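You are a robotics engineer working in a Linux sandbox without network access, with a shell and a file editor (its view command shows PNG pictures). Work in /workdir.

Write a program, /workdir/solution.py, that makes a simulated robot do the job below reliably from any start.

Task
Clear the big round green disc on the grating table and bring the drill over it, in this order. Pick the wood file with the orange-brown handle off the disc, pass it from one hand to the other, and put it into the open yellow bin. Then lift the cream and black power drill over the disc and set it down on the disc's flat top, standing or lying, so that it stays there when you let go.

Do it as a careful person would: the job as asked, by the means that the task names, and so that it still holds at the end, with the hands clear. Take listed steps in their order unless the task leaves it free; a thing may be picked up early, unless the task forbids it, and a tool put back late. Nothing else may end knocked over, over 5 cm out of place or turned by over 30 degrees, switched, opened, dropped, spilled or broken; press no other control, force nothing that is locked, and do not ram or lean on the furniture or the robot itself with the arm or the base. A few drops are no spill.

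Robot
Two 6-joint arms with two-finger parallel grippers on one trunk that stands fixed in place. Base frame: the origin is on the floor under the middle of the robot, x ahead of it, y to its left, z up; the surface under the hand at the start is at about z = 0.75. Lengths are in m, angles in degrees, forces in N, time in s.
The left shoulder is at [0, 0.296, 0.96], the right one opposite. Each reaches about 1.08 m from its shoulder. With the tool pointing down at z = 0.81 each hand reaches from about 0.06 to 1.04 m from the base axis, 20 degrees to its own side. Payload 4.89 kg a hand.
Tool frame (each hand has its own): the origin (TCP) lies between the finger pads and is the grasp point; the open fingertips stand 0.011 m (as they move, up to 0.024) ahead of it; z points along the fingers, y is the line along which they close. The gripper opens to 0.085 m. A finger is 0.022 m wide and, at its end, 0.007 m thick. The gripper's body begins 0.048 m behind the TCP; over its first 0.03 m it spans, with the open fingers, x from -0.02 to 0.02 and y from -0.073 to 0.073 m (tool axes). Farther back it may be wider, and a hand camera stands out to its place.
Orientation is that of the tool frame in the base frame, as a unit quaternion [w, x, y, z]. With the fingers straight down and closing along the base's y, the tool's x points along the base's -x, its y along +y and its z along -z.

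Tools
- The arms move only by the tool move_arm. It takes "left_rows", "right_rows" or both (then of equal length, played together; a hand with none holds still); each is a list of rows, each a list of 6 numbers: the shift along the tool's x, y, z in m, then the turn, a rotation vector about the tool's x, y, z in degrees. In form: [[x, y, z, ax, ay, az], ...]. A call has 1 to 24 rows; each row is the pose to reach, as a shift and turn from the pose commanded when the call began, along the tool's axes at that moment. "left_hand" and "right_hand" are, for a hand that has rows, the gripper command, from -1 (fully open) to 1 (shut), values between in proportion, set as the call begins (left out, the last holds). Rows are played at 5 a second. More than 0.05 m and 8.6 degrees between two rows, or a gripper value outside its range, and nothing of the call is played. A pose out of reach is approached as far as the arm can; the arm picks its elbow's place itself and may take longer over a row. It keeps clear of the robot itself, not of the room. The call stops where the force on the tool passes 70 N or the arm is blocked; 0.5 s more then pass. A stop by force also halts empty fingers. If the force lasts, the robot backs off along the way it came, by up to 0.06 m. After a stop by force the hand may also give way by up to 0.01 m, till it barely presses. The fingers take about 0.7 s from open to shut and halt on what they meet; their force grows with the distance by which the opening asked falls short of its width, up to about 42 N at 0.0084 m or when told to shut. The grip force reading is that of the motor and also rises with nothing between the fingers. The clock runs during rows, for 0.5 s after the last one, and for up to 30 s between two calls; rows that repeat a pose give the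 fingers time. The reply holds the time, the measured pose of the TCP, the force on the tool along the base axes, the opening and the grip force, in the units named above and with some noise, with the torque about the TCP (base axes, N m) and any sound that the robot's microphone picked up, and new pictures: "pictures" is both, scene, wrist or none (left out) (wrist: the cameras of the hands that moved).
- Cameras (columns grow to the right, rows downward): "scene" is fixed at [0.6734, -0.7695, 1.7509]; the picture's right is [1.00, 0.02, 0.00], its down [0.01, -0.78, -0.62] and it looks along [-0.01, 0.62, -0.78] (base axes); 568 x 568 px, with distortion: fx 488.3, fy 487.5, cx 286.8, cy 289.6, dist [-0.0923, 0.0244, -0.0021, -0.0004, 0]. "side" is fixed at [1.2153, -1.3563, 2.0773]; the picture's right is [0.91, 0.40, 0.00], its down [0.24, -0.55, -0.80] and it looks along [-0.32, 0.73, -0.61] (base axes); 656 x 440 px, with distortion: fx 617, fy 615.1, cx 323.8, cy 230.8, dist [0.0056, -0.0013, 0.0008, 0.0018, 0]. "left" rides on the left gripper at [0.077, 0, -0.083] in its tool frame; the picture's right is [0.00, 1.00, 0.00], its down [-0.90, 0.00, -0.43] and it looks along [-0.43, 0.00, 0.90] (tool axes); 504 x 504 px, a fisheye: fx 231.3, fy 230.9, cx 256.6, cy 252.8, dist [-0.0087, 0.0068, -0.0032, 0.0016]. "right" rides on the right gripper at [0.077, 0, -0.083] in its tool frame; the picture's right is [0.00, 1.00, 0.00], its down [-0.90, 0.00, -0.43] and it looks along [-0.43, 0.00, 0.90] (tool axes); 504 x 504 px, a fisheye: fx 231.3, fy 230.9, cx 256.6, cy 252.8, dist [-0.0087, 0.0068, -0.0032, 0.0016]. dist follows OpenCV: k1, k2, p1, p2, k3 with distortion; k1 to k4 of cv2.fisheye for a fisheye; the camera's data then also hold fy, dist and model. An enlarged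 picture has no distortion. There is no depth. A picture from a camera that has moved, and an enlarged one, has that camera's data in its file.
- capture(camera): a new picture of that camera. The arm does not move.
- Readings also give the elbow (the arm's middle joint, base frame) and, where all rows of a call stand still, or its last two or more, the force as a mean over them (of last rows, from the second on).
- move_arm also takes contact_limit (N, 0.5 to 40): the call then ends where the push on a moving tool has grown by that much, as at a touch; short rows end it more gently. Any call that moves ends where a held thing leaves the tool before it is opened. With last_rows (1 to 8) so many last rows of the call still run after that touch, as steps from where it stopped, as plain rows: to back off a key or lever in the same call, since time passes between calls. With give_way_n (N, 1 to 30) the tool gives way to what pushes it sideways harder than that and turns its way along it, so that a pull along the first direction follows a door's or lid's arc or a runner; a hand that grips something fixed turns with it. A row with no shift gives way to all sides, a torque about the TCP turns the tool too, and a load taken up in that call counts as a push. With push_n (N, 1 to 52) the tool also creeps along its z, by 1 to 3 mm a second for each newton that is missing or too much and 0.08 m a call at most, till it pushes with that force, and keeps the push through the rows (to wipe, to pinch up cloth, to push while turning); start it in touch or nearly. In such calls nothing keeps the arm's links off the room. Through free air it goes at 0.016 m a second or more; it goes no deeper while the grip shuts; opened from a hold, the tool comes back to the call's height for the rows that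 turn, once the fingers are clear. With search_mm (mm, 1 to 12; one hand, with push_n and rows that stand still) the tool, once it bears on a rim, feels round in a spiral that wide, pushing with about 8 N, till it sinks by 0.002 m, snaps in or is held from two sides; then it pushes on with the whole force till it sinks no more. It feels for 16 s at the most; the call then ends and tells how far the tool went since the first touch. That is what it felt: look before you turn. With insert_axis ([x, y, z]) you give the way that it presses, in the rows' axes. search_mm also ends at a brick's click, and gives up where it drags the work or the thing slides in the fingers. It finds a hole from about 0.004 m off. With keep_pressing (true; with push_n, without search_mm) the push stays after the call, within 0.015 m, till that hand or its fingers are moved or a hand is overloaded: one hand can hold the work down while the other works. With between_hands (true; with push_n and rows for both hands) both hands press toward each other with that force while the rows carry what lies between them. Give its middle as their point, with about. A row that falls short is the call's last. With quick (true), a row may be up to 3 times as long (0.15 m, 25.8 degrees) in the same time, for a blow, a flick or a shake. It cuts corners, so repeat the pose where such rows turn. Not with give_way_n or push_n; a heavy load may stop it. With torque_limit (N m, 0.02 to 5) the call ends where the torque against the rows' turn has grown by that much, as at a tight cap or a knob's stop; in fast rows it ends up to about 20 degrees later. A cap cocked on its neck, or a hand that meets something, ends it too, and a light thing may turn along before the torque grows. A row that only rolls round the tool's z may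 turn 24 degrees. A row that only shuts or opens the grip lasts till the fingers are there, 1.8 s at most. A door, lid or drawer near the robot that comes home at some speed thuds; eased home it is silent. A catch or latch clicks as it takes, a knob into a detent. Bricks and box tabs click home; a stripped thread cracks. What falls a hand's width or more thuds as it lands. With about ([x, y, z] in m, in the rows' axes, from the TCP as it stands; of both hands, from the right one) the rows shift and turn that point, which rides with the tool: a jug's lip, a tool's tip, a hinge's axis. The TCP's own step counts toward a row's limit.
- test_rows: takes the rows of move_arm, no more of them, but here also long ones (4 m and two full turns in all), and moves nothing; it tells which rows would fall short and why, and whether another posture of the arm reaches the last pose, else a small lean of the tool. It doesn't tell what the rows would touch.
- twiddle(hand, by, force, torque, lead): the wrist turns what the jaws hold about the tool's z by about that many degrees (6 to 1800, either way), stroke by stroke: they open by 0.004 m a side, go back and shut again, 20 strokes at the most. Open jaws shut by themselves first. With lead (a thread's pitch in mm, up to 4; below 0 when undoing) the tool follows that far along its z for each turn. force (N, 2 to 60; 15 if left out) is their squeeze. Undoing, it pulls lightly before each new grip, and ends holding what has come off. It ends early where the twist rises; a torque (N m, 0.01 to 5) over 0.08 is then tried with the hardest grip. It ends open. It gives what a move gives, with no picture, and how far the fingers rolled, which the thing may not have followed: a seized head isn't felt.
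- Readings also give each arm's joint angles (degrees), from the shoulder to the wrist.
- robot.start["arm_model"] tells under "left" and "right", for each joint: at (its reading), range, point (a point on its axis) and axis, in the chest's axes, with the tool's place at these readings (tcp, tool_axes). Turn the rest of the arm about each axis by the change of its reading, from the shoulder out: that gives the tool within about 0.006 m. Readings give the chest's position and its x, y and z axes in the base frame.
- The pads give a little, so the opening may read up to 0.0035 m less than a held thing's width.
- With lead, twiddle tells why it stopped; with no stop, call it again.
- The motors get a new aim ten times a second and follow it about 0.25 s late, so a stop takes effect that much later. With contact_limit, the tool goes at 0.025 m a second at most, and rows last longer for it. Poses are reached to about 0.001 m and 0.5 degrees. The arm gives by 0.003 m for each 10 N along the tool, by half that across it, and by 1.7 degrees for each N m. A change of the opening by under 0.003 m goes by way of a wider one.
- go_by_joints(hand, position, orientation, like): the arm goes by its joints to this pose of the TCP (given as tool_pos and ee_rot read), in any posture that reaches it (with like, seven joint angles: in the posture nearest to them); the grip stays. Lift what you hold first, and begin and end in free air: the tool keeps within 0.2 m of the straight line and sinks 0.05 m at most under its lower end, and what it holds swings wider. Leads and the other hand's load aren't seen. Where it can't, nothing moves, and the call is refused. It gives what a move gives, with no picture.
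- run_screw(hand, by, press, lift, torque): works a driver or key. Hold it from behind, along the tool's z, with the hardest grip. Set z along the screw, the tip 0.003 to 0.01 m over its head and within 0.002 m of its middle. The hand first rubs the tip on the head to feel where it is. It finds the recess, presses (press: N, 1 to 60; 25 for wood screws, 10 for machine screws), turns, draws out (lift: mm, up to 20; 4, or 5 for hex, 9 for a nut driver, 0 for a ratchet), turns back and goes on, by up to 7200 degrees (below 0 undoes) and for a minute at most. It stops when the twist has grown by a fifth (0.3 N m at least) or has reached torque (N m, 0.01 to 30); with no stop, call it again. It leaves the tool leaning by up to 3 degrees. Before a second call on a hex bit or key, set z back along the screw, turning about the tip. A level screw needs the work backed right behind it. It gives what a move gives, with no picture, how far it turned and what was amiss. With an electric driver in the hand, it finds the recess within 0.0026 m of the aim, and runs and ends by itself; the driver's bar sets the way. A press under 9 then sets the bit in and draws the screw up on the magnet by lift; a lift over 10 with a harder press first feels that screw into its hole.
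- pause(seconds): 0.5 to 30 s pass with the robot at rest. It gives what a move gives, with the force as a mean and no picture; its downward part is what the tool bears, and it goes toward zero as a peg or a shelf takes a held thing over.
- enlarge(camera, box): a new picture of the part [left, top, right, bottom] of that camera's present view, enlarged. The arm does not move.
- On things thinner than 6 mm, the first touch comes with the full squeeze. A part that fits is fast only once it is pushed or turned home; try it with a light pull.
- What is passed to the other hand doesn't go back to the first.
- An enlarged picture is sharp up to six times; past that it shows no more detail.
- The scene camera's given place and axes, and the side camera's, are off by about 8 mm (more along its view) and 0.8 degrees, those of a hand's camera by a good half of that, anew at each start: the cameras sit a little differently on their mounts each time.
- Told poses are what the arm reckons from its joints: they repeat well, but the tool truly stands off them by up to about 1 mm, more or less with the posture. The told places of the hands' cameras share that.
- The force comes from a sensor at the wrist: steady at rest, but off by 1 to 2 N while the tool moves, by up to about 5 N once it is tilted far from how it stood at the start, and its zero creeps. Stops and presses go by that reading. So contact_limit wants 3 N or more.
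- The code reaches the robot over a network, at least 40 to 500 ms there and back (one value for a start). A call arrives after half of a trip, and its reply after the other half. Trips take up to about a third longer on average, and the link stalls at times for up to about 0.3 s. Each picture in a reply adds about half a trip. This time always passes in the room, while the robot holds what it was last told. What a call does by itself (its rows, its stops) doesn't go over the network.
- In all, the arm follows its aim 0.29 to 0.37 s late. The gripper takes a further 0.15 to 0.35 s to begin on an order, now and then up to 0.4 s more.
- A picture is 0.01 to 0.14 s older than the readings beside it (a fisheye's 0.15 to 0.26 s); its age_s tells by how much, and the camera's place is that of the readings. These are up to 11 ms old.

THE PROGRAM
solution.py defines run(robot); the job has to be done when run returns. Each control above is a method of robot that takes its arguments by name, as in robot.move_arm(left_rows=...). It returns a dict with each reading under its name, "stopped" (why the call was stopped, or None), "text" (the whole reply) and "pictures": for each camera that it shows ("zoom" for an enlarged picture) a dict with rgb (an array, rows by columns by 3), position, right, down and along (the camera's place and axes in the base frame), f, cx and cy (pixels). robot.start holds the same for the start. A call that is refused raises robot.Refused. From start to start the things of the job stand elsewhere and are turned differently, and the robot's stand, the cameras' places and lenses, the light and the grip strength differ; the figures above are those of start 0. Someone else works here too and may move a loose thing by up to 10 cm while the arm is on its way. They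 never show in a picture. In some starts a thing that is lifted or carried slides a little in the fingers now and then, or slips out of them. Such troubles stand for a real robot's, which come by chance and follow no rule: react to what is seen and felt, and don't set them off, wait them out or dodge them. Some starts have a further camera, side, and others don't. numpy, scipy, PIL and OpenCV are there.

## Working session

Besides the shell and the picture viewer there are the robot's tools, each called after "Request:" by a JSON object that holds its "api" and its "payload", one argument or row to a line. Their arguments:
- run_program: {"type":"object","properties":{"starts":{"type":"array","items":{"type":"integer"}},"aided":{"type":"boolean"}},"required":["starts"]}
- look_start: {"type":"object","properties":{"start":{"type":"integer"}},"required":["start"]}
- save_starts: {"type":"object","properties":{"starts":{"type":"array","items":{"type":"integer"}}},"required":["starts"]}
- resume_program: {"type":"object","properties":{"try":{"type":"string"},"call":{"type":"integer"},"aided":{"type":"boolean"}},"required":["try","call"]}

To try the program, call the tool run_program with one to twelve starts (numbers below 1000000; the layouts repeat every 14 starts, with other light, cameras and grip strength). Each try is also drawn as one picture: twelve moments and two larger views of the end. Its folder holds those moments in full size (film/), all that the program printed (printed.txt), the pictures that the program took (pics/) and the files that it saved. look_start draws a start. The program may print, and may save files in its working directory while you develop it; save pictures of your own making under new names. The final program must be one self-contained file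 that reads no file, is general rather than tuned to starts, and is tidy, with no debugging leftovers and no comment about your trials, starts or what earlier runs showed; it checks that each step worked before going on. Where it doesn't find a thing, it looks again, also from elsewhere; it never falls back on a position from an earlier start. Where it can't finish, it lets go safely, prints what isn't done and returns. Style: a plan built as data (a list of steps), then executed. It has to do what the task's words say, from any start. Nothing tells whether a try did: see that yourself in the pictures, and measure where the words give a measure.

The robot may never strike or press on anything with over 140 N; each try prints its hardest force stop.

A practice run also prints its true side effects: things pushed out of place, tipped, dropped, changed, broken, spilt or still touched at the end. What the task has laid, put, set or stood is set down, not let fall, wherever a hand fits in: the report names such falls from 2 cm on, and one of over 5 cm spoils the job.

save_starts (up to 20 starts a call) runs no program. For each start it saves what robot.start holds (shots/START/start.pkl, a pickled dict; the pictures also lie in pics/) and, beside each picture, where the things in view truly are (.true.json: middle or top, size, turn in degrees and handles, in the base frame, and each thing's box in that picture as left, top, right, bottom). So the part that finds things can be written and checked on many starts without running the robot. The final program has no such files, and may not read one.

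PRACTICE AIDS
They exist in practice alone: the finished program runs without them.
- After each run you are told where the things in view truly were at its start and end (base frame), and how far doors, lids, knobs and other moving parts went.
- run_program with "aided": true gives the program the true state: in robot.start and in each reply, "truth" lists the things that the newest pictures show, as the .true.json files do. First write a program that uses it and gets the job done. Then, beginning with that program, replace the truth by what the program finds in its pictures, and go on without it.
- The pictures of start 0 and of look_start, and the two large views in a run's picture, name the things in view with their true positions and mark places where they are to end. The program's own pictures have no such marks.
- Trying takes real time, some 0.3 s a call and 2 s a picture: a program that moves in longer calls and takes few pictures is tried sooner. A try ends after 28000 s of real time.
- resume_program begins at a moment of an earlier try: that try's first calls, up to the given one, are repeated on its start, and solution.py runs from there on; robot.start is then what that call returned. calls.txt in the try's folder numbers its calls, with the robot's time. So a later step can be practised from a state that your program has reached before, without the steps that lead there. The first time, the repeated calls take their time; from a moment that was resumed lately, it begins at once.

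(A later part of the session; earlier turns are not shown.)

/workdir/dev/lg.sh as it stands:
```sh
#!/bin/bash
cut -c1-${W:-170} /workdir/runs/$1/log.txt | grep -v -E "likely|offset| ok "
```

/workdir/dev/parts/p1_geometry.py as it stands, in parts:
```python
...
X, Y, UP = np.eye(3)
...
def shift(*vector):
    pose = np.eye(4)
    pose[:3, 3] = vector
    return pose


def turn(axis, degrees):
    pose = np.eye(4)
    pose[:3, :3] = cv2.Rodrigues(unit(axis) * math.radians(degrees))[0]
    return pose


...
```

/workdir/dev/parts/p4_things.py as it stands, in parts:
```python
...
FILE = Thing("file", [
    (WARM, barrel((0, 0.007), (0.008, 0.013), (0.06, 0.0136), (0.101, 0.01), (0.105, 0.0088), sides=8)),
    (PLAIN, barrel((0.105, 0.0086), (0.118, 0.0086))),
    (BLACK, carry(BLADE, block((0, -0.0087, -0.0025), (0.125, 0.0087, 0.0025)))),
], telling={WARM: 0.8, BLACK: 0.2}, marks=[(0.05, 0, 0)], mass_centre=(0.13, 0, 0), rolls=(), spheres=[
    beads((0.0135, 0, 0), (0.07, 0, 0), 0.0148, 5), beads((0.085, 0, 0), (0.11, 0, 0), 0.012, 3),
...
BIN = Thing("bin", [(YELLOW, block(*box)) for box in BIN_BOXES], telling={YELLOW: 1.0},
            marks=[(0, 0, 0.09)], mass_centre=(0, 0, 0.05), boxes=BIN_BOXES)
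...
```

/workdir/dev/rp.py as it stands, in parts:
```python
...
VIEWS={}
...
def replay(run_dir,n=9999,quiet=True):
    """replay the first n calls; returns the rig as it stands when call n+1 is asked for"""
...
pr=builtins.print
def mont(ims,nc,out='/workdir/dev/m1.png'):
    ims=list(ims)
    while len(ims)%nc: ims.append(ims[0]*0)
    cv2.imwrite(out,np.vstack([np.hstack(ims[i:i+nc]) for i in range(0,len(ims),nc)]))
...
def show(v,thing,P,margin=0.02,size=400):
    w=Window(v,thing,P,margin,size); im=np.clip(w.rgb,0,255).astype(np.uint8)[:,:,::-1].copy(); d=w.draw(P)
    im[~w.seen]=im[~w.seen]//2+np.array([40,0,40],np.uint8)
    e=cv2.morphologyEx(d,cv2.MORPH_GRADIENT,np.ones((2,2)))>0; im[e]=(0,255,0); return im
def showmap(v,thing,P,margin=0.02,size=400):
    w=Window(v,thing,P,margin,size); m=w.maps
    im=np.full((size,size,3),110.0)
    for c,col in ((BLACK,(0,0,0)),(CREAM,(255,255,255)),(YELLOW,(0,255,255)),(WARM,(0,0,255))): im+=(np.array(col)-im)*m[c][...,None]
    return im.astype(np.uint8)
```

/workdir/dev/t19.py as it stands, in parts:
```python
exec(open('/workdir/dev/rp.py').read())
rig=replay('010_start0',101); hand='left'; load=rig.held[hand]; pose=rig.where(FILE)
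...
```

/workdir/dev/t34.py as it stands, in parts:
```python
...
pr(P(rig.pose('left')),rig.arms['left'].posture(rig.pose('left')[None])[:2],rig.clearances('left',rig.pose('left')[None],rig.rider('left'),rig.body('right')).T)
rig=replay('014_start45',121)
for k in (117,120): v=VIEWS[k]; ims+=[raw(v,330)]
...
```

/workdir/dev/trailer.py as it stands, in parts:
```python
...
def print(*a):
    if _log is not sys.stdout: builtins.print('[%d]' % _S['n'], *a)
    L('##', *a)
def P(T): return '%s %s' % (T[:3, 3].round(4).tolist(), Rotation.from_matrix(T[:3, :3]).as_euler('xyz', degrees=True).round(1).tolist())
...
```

```bash
cd /workdir/dev; for s in 42 45; do echo "=== $s"; W=200 ./lg.sh 014_start$s | sed -n '8,75p'; done
```

```text
=== 42
[41 70]  recheck file agr 0.92 shown 0.93 moved 0.8 [0.8547, -0.4529, 1.011] [0.0, 0.4, 89.4]
[43 75] STEP pass the file
[47 84]  hold right file agr 0.87 [-0.0504, -0.0, 0.0089] [-180.0, -1.0, -0.0] w 0.0293
[55 101]  hold left file agr 0.88 [0.136, 0.0076, -0.0025] [-90.3, -4.7, -175.9] w 0.0049
[55 101] STEP put the file into the bin
[58 113]   DROP file [0.5846, -0.0676, 1.1307] [75.8, 18.5, 74.9]
[59 113]   >> ['heard: thud, thud'] [([-0.2, -0.4, -0.3], 0.0851)]
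[60 120] ## Setback in 'put the file into the bin': the file slipped out of the left hand
[60 120] STEP find the bin, the file and the drill
[65 134]  two sides ['0.69', '0.67', '0.57', '0.18', '0.15', '0.12'] 1.00 [1.3199, -0.1905, 0.7941] [15.5, 14.4, 66.7]
[74 150]  two sides ['0.78', '0.78', '0.78', '0.77', '0.67', '0.67', '0.65', '0.61', '0.27', '0.19'] 0.95 [0.6808, -0.0698, 0.764] [0.0, 0.4, 71.8]
[74 150]  found file [0.719, 0.047, 0.763] truth [0.719, 0.043, 0.762] 74.0 114 [0.735, 0.788]
[74 150] STEP pick up the file
[76 157]  recheck file agr 0.83 shown 1.00 moved 5.5 [0.6813, -0.0707, 0.764] [0.0, 0.4, 70.7]
[79 163]  recheck file agr 0.72 shown 1.00 moved 7.8 [0.6792, -0.0779, 0.764] [0.0, 0.4, 71.2]
[80 163]   >> ['stopped in row 5 (left hand): the force on the tool changed by as much as was asked; the c'] [([1.7, -0.7, 0.6], 0.0551)]
[82 167]  recheck file agr 0.39 shown 1.00 moved 29.6 [0.6759, -0.1056, 0.764] [-0.0, 0.4, 70.0]
[82 167] ## Setback in 'pick up the file': the file is not where it was
[82 167] STEP find the bin, the file and the drill
[85 172]  NOT found file [0.719, 0.038, 0.763] truth [0.719, 0.043, 0.762] 74.0 114 [0.735, 0.788]
[85 172] ## Setback in 'find the bin, the file and the drill': the left hand can't make way
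[85 172] STEP find the bin, the file and the drill
[87 199]  NOT found file [0.719, 0.038, 0.763] truth [0.719, 0.043, 0.762] 74.0 114 [0.735, 0.788]
[87 199] ## Setback in 'find the bin, the file and the drill': the left hand can't make way
[87 199] STEP find the bin, the file and the drill
[89 221]  NOT found file [0.719, 0.038, 0.763] truth [0.719, 0.043, 0.762] 74.0 114 [0.735, 0.788]
[89 221] ## Setback in 'find the bin, the file and the drill': the left hand can't make way
[89 221] STEP find the bin, the file and the drill
[91 245]  NOT found file [0.719, 0.038, 0.763] truth [0.719, 0.043, 0.762] 74.0 114 [0.735, 0.788]
[91 245] ## Setback in 'find the bin, the file and the drill': the left hand can't make way
[91 245] STEP find the bin, the file and the drill
[93 267]  NOT found file [0.719, 0.038, 0.763] truth [0.719, 0.043, 0.762] 74.0 114 [0.735, 0.788]
[93 267] ## Setback in 'find the bin, the file and the drill': the left hand can't make way
[93 267] STEP find the bin, the file and the drill
[95 290]  NOT found file [0.719, 0.038, 0.763] truth [0.719, 0.043, 0.762] 74.0 114 [0.735, 0.788]
[95 290] ## Setback in 'find the bin, the file and the drill': the left hand can't make way
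[96 315] ## While letting go: the left hand can't make way
[96 315] ## Not done: find the bin, the file and the drill; make room over the bin; pick up the file; pass the file; put the file into the bin; set the drill on the disc; take the hands away
=== 45
[41 76]  recheck file agr 0.94 shown 0.93 moved 0.4 [0.5927, -0.4044, 1.011] [0.0, 0.4, 74.8]
[43 81] STEP pass the file
[47 90]  hold right file agr 0.86 [-0.0485, -0.0, 0.0096] [-180.0, -1.9, 0.0] w 0.0292
[55 107]  hold left file agr 0.84 [0.1345, 0.0076, -0.0021] [-90.3, -4.3, -175.9] w 0.0049
[55 107] STEP put the file into the bin
[59 126]   DROP file [0.9052, 0.3612, 1.0865] [100.7, 8.1, -119.8]
[60 126]   >> ['heard: thud'] [([0.1, -0.4, -0.3], 0.0851)]
[61 135] ## Setback in 'put the file into the bin': the file slipped out of the left hand
[61 135] STEP find the bin, the file and the drill
[66 147]  two sides ['0.64', '0.63', '0.62', '0.62', '0.48', '0.52', '0.44', '0.44', '0.44', '0.41'] 1.00 [0.8522, 0.2895, 0.7638] [-6.2, -53.5, -138.7]
[74 160]  two sides ['0.64', '0.61', '0.49', '0.54', '0.48', '0.43', '0.43', '0.10'] 1.00 [0.836, 0.2376, 0.7688] [1.9, -56.9, 107.6]
[78 168]  two sides ['0.74', '0.65', '0.64', '0.70', '0.64', '0.64', '0.64', '0.57'] 1.00 [0.8513, 0.2984, 0.7538] [-9.9, -52.4, -122.0]
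[78 168]  found file [0.812, 0.235, 0.851] truth [0.81, 0.23, 0.828] -118.0 133 [0.745, 0.91]
[78 168] STEP pick up the file
[80 174]  recheck file agr 0.82 shown 1.00 moved 21.6 [0.8536, 0.3167, 0.7538] [-9.9, -52.4, -115.3]
[83 181]  recheck file agr 0.81 shown 0.99 moved 4.7 [0.8555, 0.3165, 0.7538] [-9.9, -52.4, -117.6]
[86 186]  recheck file agr 0.81 shown 0.94 moved 2.4 [0.8548, 0.3166, 0.7538] [-9.9, -52.4, -116.5]
[89 195] ## Setback in 'pick up the file': the left hand missed the file
[89 195] STEP find the bin, the file and the drill
[95 213]  two sides ['0.74', '0.62', '0.62', '0.67', '0.60', '0.54', '0.54'] 1.00 [0.8583, 0.3096, 0.7444] [3.7, -40.9, -119.6]
[95 213]  found file [0.813, 0.229, 0.825] truth [0.81, 0.23, 0.828] -118.0 133 [0.745, 0.91]
[95 213] STEP take the file up again if it sticks out
[97 220]  recheck file agr 0.88 shown 1.00 moved 6.0 [0.8536, 0.3131, 0.7444] [3.7, -40.9, -118.1]
[100 227]  recheck file agr 0.89 shown 0.99 moved 1.9 [0.855, 0.3119, 0.7444] [3.7, -40.9, -119.1]
[101 227]   >> ['stopped in row 4 (left hand): the force on the tool changed by as much as was asked; the c'] [([-0.2, 0.4, 0.0], 0.0553)]
[103 231]  recheck file agr 0.91 shown 0.95 moved 3.2 [0.8579, 0.3133, 0.7444] [3.7, -40.9, -119.1]
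[106 236]  hold left file agr 0.92 [0.1297, -0.0076, 0.0471] [89.2, 11.4, 175.8] w 0.0052
[106 236] STEP put the file into the bin
[109 254]   >> ['stopped in row 6 (left hand): the force on the tool changed by as much as was asked; the c'] [([0.5, -1.3, -0.2], 0.0052)]
[112 263]  recheck file agr 0.95 shown 1.00 moved 6.7 [0.7561, -0.1458, 1.0118] [-57.7, 0.2, -114.0]
[112 263] ## Setback in 'put the file into the bin': there is no way to bring the file into the bin
[112 263] STEP pick up the file
[114 266]  recheck file agr 0.96 shown 1.00 moved 0.7 [0.7565, -0.1456, 1.0118] [-57.7, 0.2, -114.2]
[117 272]  recheck file agr 0.95 shown 1.00 moved 1.1 [0.7575, -0.1455, 1.0118] [-57.7, 0.2, -114.5]
[118 272]   >> ['stopped in row 4 (left hand): the force on the tool changed by as much as was asked; the c'] [([0.9, -1.2, 0.9], 0.0547)]
[120 276]  recheck file agr 0.96 shown 1.00 moved 0.7 [0.7569, -0.1458, 1.0118] [-57.7, 0.2, -114.4]
[121 279] ## Setback in 'pick up the file': the left hand missed the file
[121 279] STEP find the bin, the file and the drill
[128 299]  two sides ['0.83', '0.83', '0.82', '0.82', '0.83', '0.82', '0.73', '0.67', '0.42', '0.00'] 1.00 [0.76, -0.1452, 1.011] [0.0, 0.4, -113.7]
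[128 299]  found file [0.711, -0.257, 1.01] truth [0.708, -0.257, 1.013] -114.0 49 [0.991, 1.034]
[128 299] STEP pick up the file
[131 311]  recheck file agr 0.87 shown 1.00 moved 4.7 [0.7568, -0.146, 1.011] [0.0, 0.4, -114.0]
[134 317]  recheck file agr 0.83 shown 0.92 moved 0.9 [0.7573, -0.1453, 1.011] [0.0, 0.4, -114.0]
[135 317]   >> ['stopped in row 4 (left hand): the force on the tool changed by as much as was asked; the c'] [([0.5, -0.5, 1.1], 0.0547)]
[137 321]  recheck file agr 0.83 shown 0.77 moved 1.3 [0.7565, -0.1459, 1.011] [0.0, 0.4, -113.6]
[138 324] ## Setback in 'pick up the file': the left hand missed the file
[138 324] STEP find the bin, the file and the drill
[145 344]  two sides ['0.82', '0.82', '0.82', '0.82', '0.83', '0.82', '0.82', '0.67', '0.64', '0.00'] 1.00 [0.7595, -0.1452, 1.011] [0.0, 0.4, -113.2]
[145 344]  found file [0.711, -0.258, 1.01] truth [0.708, -0.257, 1.013] -114.0 49 [0.991, 1.034]
[145 344] STEP pick up the file
[148 356]  recheck file agr 0.87 shown 1.00 moved 7.5 [0.7569, -0.1462, 1.011] [0.0, 0.4, -114.4]
[151 362]  recheck file agr 0.84 shown 0.92 moved 1.5 [0.7578, -0.1454, 1.011] [0.0, 0.4, -114.3]
[152 362]   >> ['stopped in row 4 (left hand): the force on the tool changed by as much as was asked; the c'] [([1.1, -0.3, 1.3], 0.0547)]
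[154 366]  recheck file agr 0.83 shown 0.76 moved 2.7 [0.7566, -0.146, 1.011] [0.0, 0.4, -113.5]
[155 370] ## Setback in 'pick up the file': the left hand missed the file
[155 370] STEP find the bin, the file and the drill
[162 389]  two sides ['0.82', '0.81', '0.81', '0.81', '0.83', '0.82', '0.72', '0.67', '0.63', '0.00'] 1.00 [0.7602, -0.1449, 1.011] [0.0, 0.4, -113.3]
[162 389]  found file [0.712, -0.257, 1.01] truth [0.708, -0.257, 1.013] -114.0 49 [0.991, 1.034]
[162 389] STEP pick up the file
[165 401]  recheck file agr 0.88 shown 1.00 moved 7.8 [0.7568, -0.1462, 1.011] [0.0, 0.4, -114.4]
[168 407]  recheck file agr 0.83 shown 0.93 moved 2.6 [0.7568, -0.1454, 1.011] [0.0, 0.4, -113.7]
[169 407]   >> ['stopped in row 4 (left hand): the force on the tool changed by as much as was asked; the c'] [([1.1, 0.4, 1.4], 0.0547)]
[171 412]  recheck file agr 0.84 shown 0.80 moved 2.8 [0.7562, -0.1479, 1.011] [0.0, 0.4, -114.0]
[172 415] ## Setback in 'pick up the file': the left hand missed the file
[172 415] STEP find the bin, the file and the drill
[179 434]  two sides ['0.83', '0.83', '0.82', '0.82', '0.85', '0.83', '0.82', '0.78', '0.63', '0.16'] 1.00 [0.7597, -0.1448, 1.011] [0.0, 0.4, -113.4]
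[179 434]  found file [0.711, -0.257, 1.01] truth [0.708, -0.257, 1.013] -114.0 49 [0.991, 1.034]
[179 434] STEP pick up the file
```

```bash
cd /workdir/dev; cat > t1.py <<'E'
exec(open('/workdir/dev/rp.py').read())
rig=replay('014_start45',95)
pr(sorted(VIEWS), P(rig.lying[FILE]))
pose=shift(0.8579,0.3133,0.7444)@turn(UP,-119.1)@turn(Y,-40.9)@turn(X,3.7)
ks=[k for k in sorted(VIEWS) if k>60 and VIEWS[k].fisheye][:10]
pr(ks)
mont([show(VIEWS[k],FILE,pose,size=300) for k in ks[:5]]+[showmap(VIEWS[k],FILE,pose,size=300) for k in ks[:5]]+[show(VIEWS[k],FILE,pose,size=300) for k in ks[5:]]+[showmap(VIEWS[k],FILE,pose,size=300) for k in ks[5:]],5)
pickle.dump(({k:VIEWS[k].__dict__|{'held':None,'lying':None} for k in ks},rig.lying[BIN]),open('v45.pkl','wb'))
E
time python3 t1.py
```

```text
[1, 2, 4, 6, 8, 11, 13, 16, 17, 18, 19, 21, 22, 23, 24, 25, 27, 28, 29, 30, 31, 33, 35, 38, 41, 46, 47, 54, 55, 64, 66, 67, 68, 69, 70, 72, 74, 76, 78, 80, 83, 86, 93, 95] [0.8583, 0.3096, 0.7444] [3.7, -40.9, -119.6]
[64, 66, 69, 70, 72, 74, 76, 78, 80, 83]
real	0m31.293s
user	0m33.686s
sys	0m0.542s
```

View /workdir/dev/m1.png

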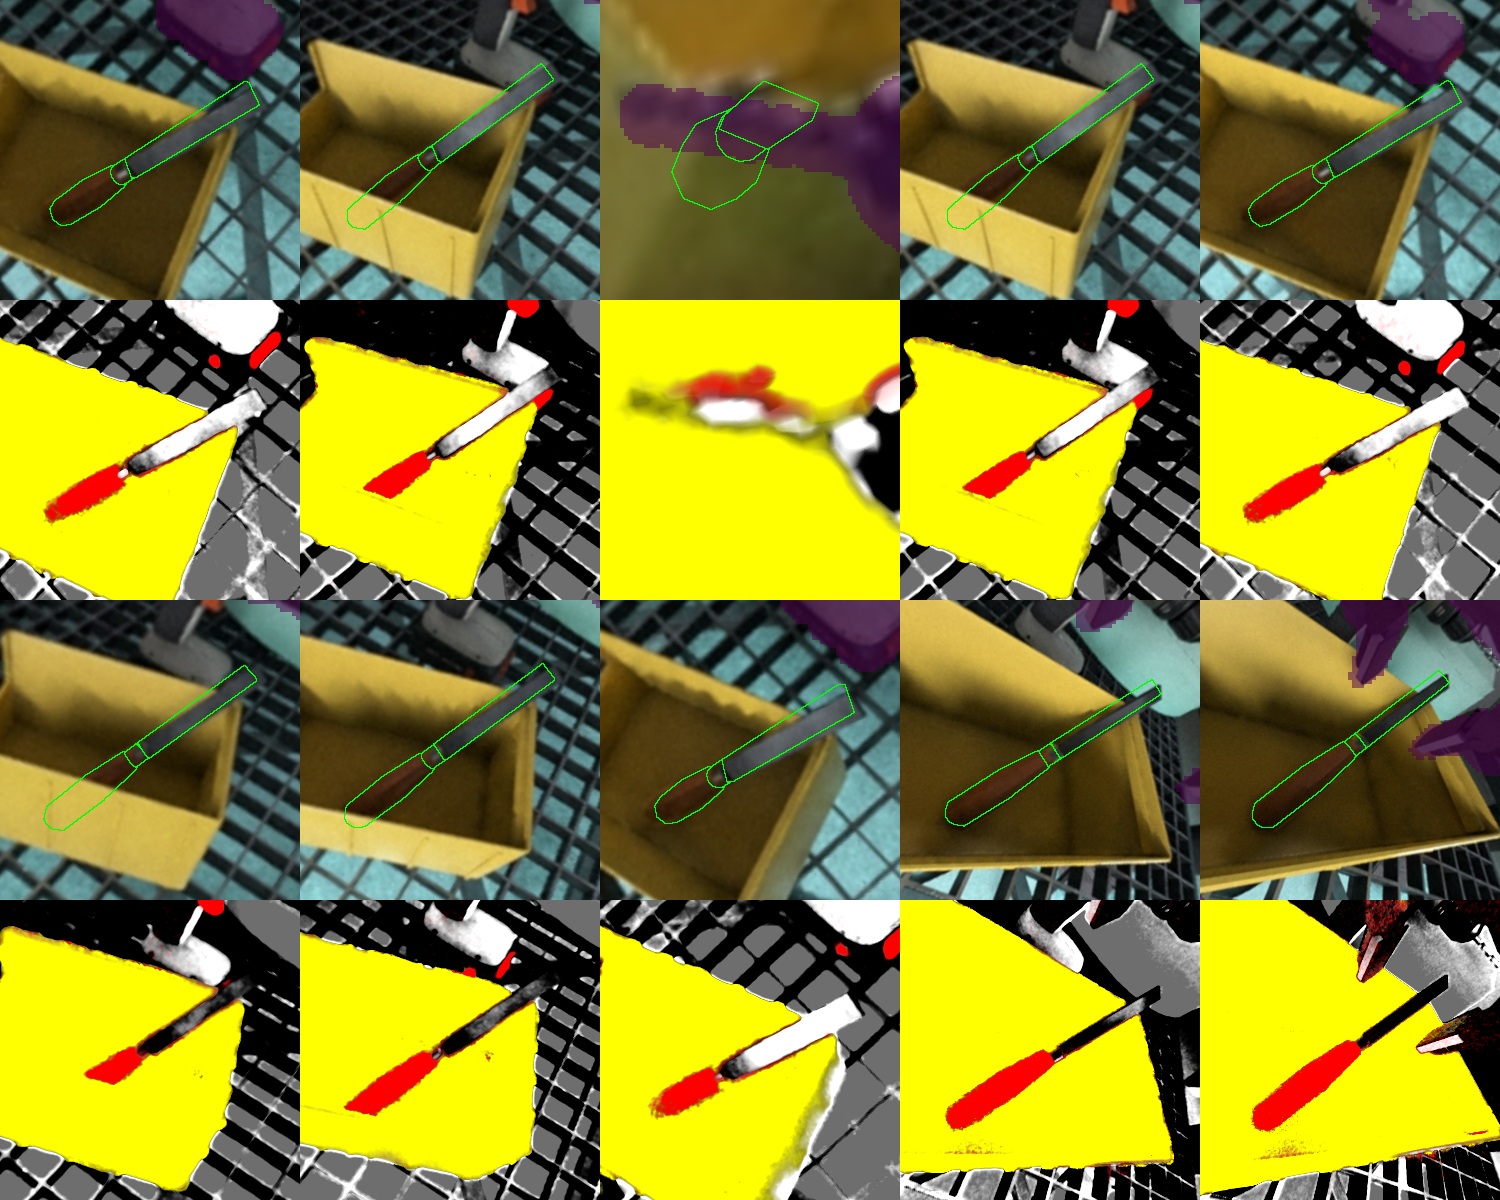

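```bash
cd /workdir; python3 - <<'E'
import json,glob
for i in range(14):
    T={}
    for f in glob.glob('shots/%d/pics/*.true.json'%i): T.update({t['name']:t for t in json.load(open(f))['things']})
    if i==0:
        for k,v in T.items(): print(k,{a:b for a,b in v.items() if a not in('name','box')})
    print(i,T['green disc top']['top'],T['parts bin']['centre'],T['parts bin']['yaw'],T['power drill']['centre'],T['power drill']['yaw'])
E
```

```text
wood file {'centre': [0.855, -0.33, 1.012], 'size': [0.245, 0.03, 0.03], 'yaw': 89.0, 'tilt': 4, 'foot_top_z': [0.995, 1.029]}
parts bin {'centre': [0.598, 0.239, 0.812], 'size': [0.15, 0.235, 0.125], 'yaw': -24.0, 'tilt': 0, 'foot_top_z': [0.75, 0.875], 'handles': [[0.551, 0.134, 0.815]]}
power drill {'centre': [0.888, 0.058, 0.888], 'size': [0.152, 0.07, 0.183], 'yaw': 180.0, 'tilt': 180, 'foot_top_z': [0.797, 0.98], 'handles': [[0.892, 0.058, 0.86]]}
green disc top {'top': [0.714, -0.406, 0.997], 'size': [0.32, 0.32], 'yaw': 0.0}
drill chuck {'centre': [0.763, 0.058, 0.948], 'moves': 'turns', 'axis': [-1.0, 0.0, 0.0], 'pivot': [0.78, 0.058, 0.948], 'now': 0.0, 'shut_open': [0.0, 360.0]}
drill torque collar {'centre': [0.801, 0.058, 0.948], 'handles': [[0.8, 0.058, 0.948]], 'moves': 'turns', 'axis': [-1.0, 0.0, 0.0], 'pivot': [0.81, 0.058, 0.948], 'now': 240.0, 'shut_open': [0.0, 240.0]}
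0 [0.714, -0.406, 0.997] [0.598, 0.239, 0.812] -24.0 [0.888, 0.058, 0.888] 180.0
1 [0.764, -0.406, 0.997] [0.644, 0.217, 0.812] -179.0 [0.938, 0.058, 0.888] 180.0
2 [0.714, -0.406, 0.997] [0.578, 0.063, 0.812] 64.0 [0.888, 0.058, 0.888] 180.0
3 [0.714, -0.406, 0.997] [0.845, 0.272, 0.812] 111.0 [0.888, 0.058, 0.888] 180.0
4 [0.714, -0.406, 0.997] [0.564, 0.249, 0.812] -175.0 [0.888, 0.058, 0.888] 180.0
5 [0.764, -0.356, 0.997] [0.738, 0.128, 0.812] -16.0 [0.938, 0.108, 0.888] 180.0
6 [0.764, -0.456, 0.997] [0.744, 0.23, 0.812] 159.0 [0.938, 0.008, 0.888] 180.0
7 [0.764, -0.356, 0.997] [0.69, 0.39, 0.812] -120.0 [0.938, 0.108, 0.888] 180.0
8 [0.764, -0.456, 0.997] [0.805, 0.214, 0.812] 120.0 [0.938, 0.008, 0.888] 180.0
9 [0.714, -0.406, 0.997] [0.569, 0.338, 0.812] -86.0 [0.888, 0.058, 0.888] 180.0
10 [0.714, -0.406, 0.997] [0.519, 0.191, 0.812] -133.0 [0.888, 0.058, 0.888] 180.0
11 [0.714, -0.406, 0.997] [0.649, 0.353, 0.812] 105.0 [0.888, 0.058, 0.888] 180.0
12 [0.714, -0.406, 0.997] [0.652, 0.221, 0.812] -43.0 [0.888, 0.058, 0.888] 180.0
13 [0.714, -0.306, 0.997] [0.795, 0.375, 0.812] 63.0 [0.888, 0.158, 0.888] 180.0
```

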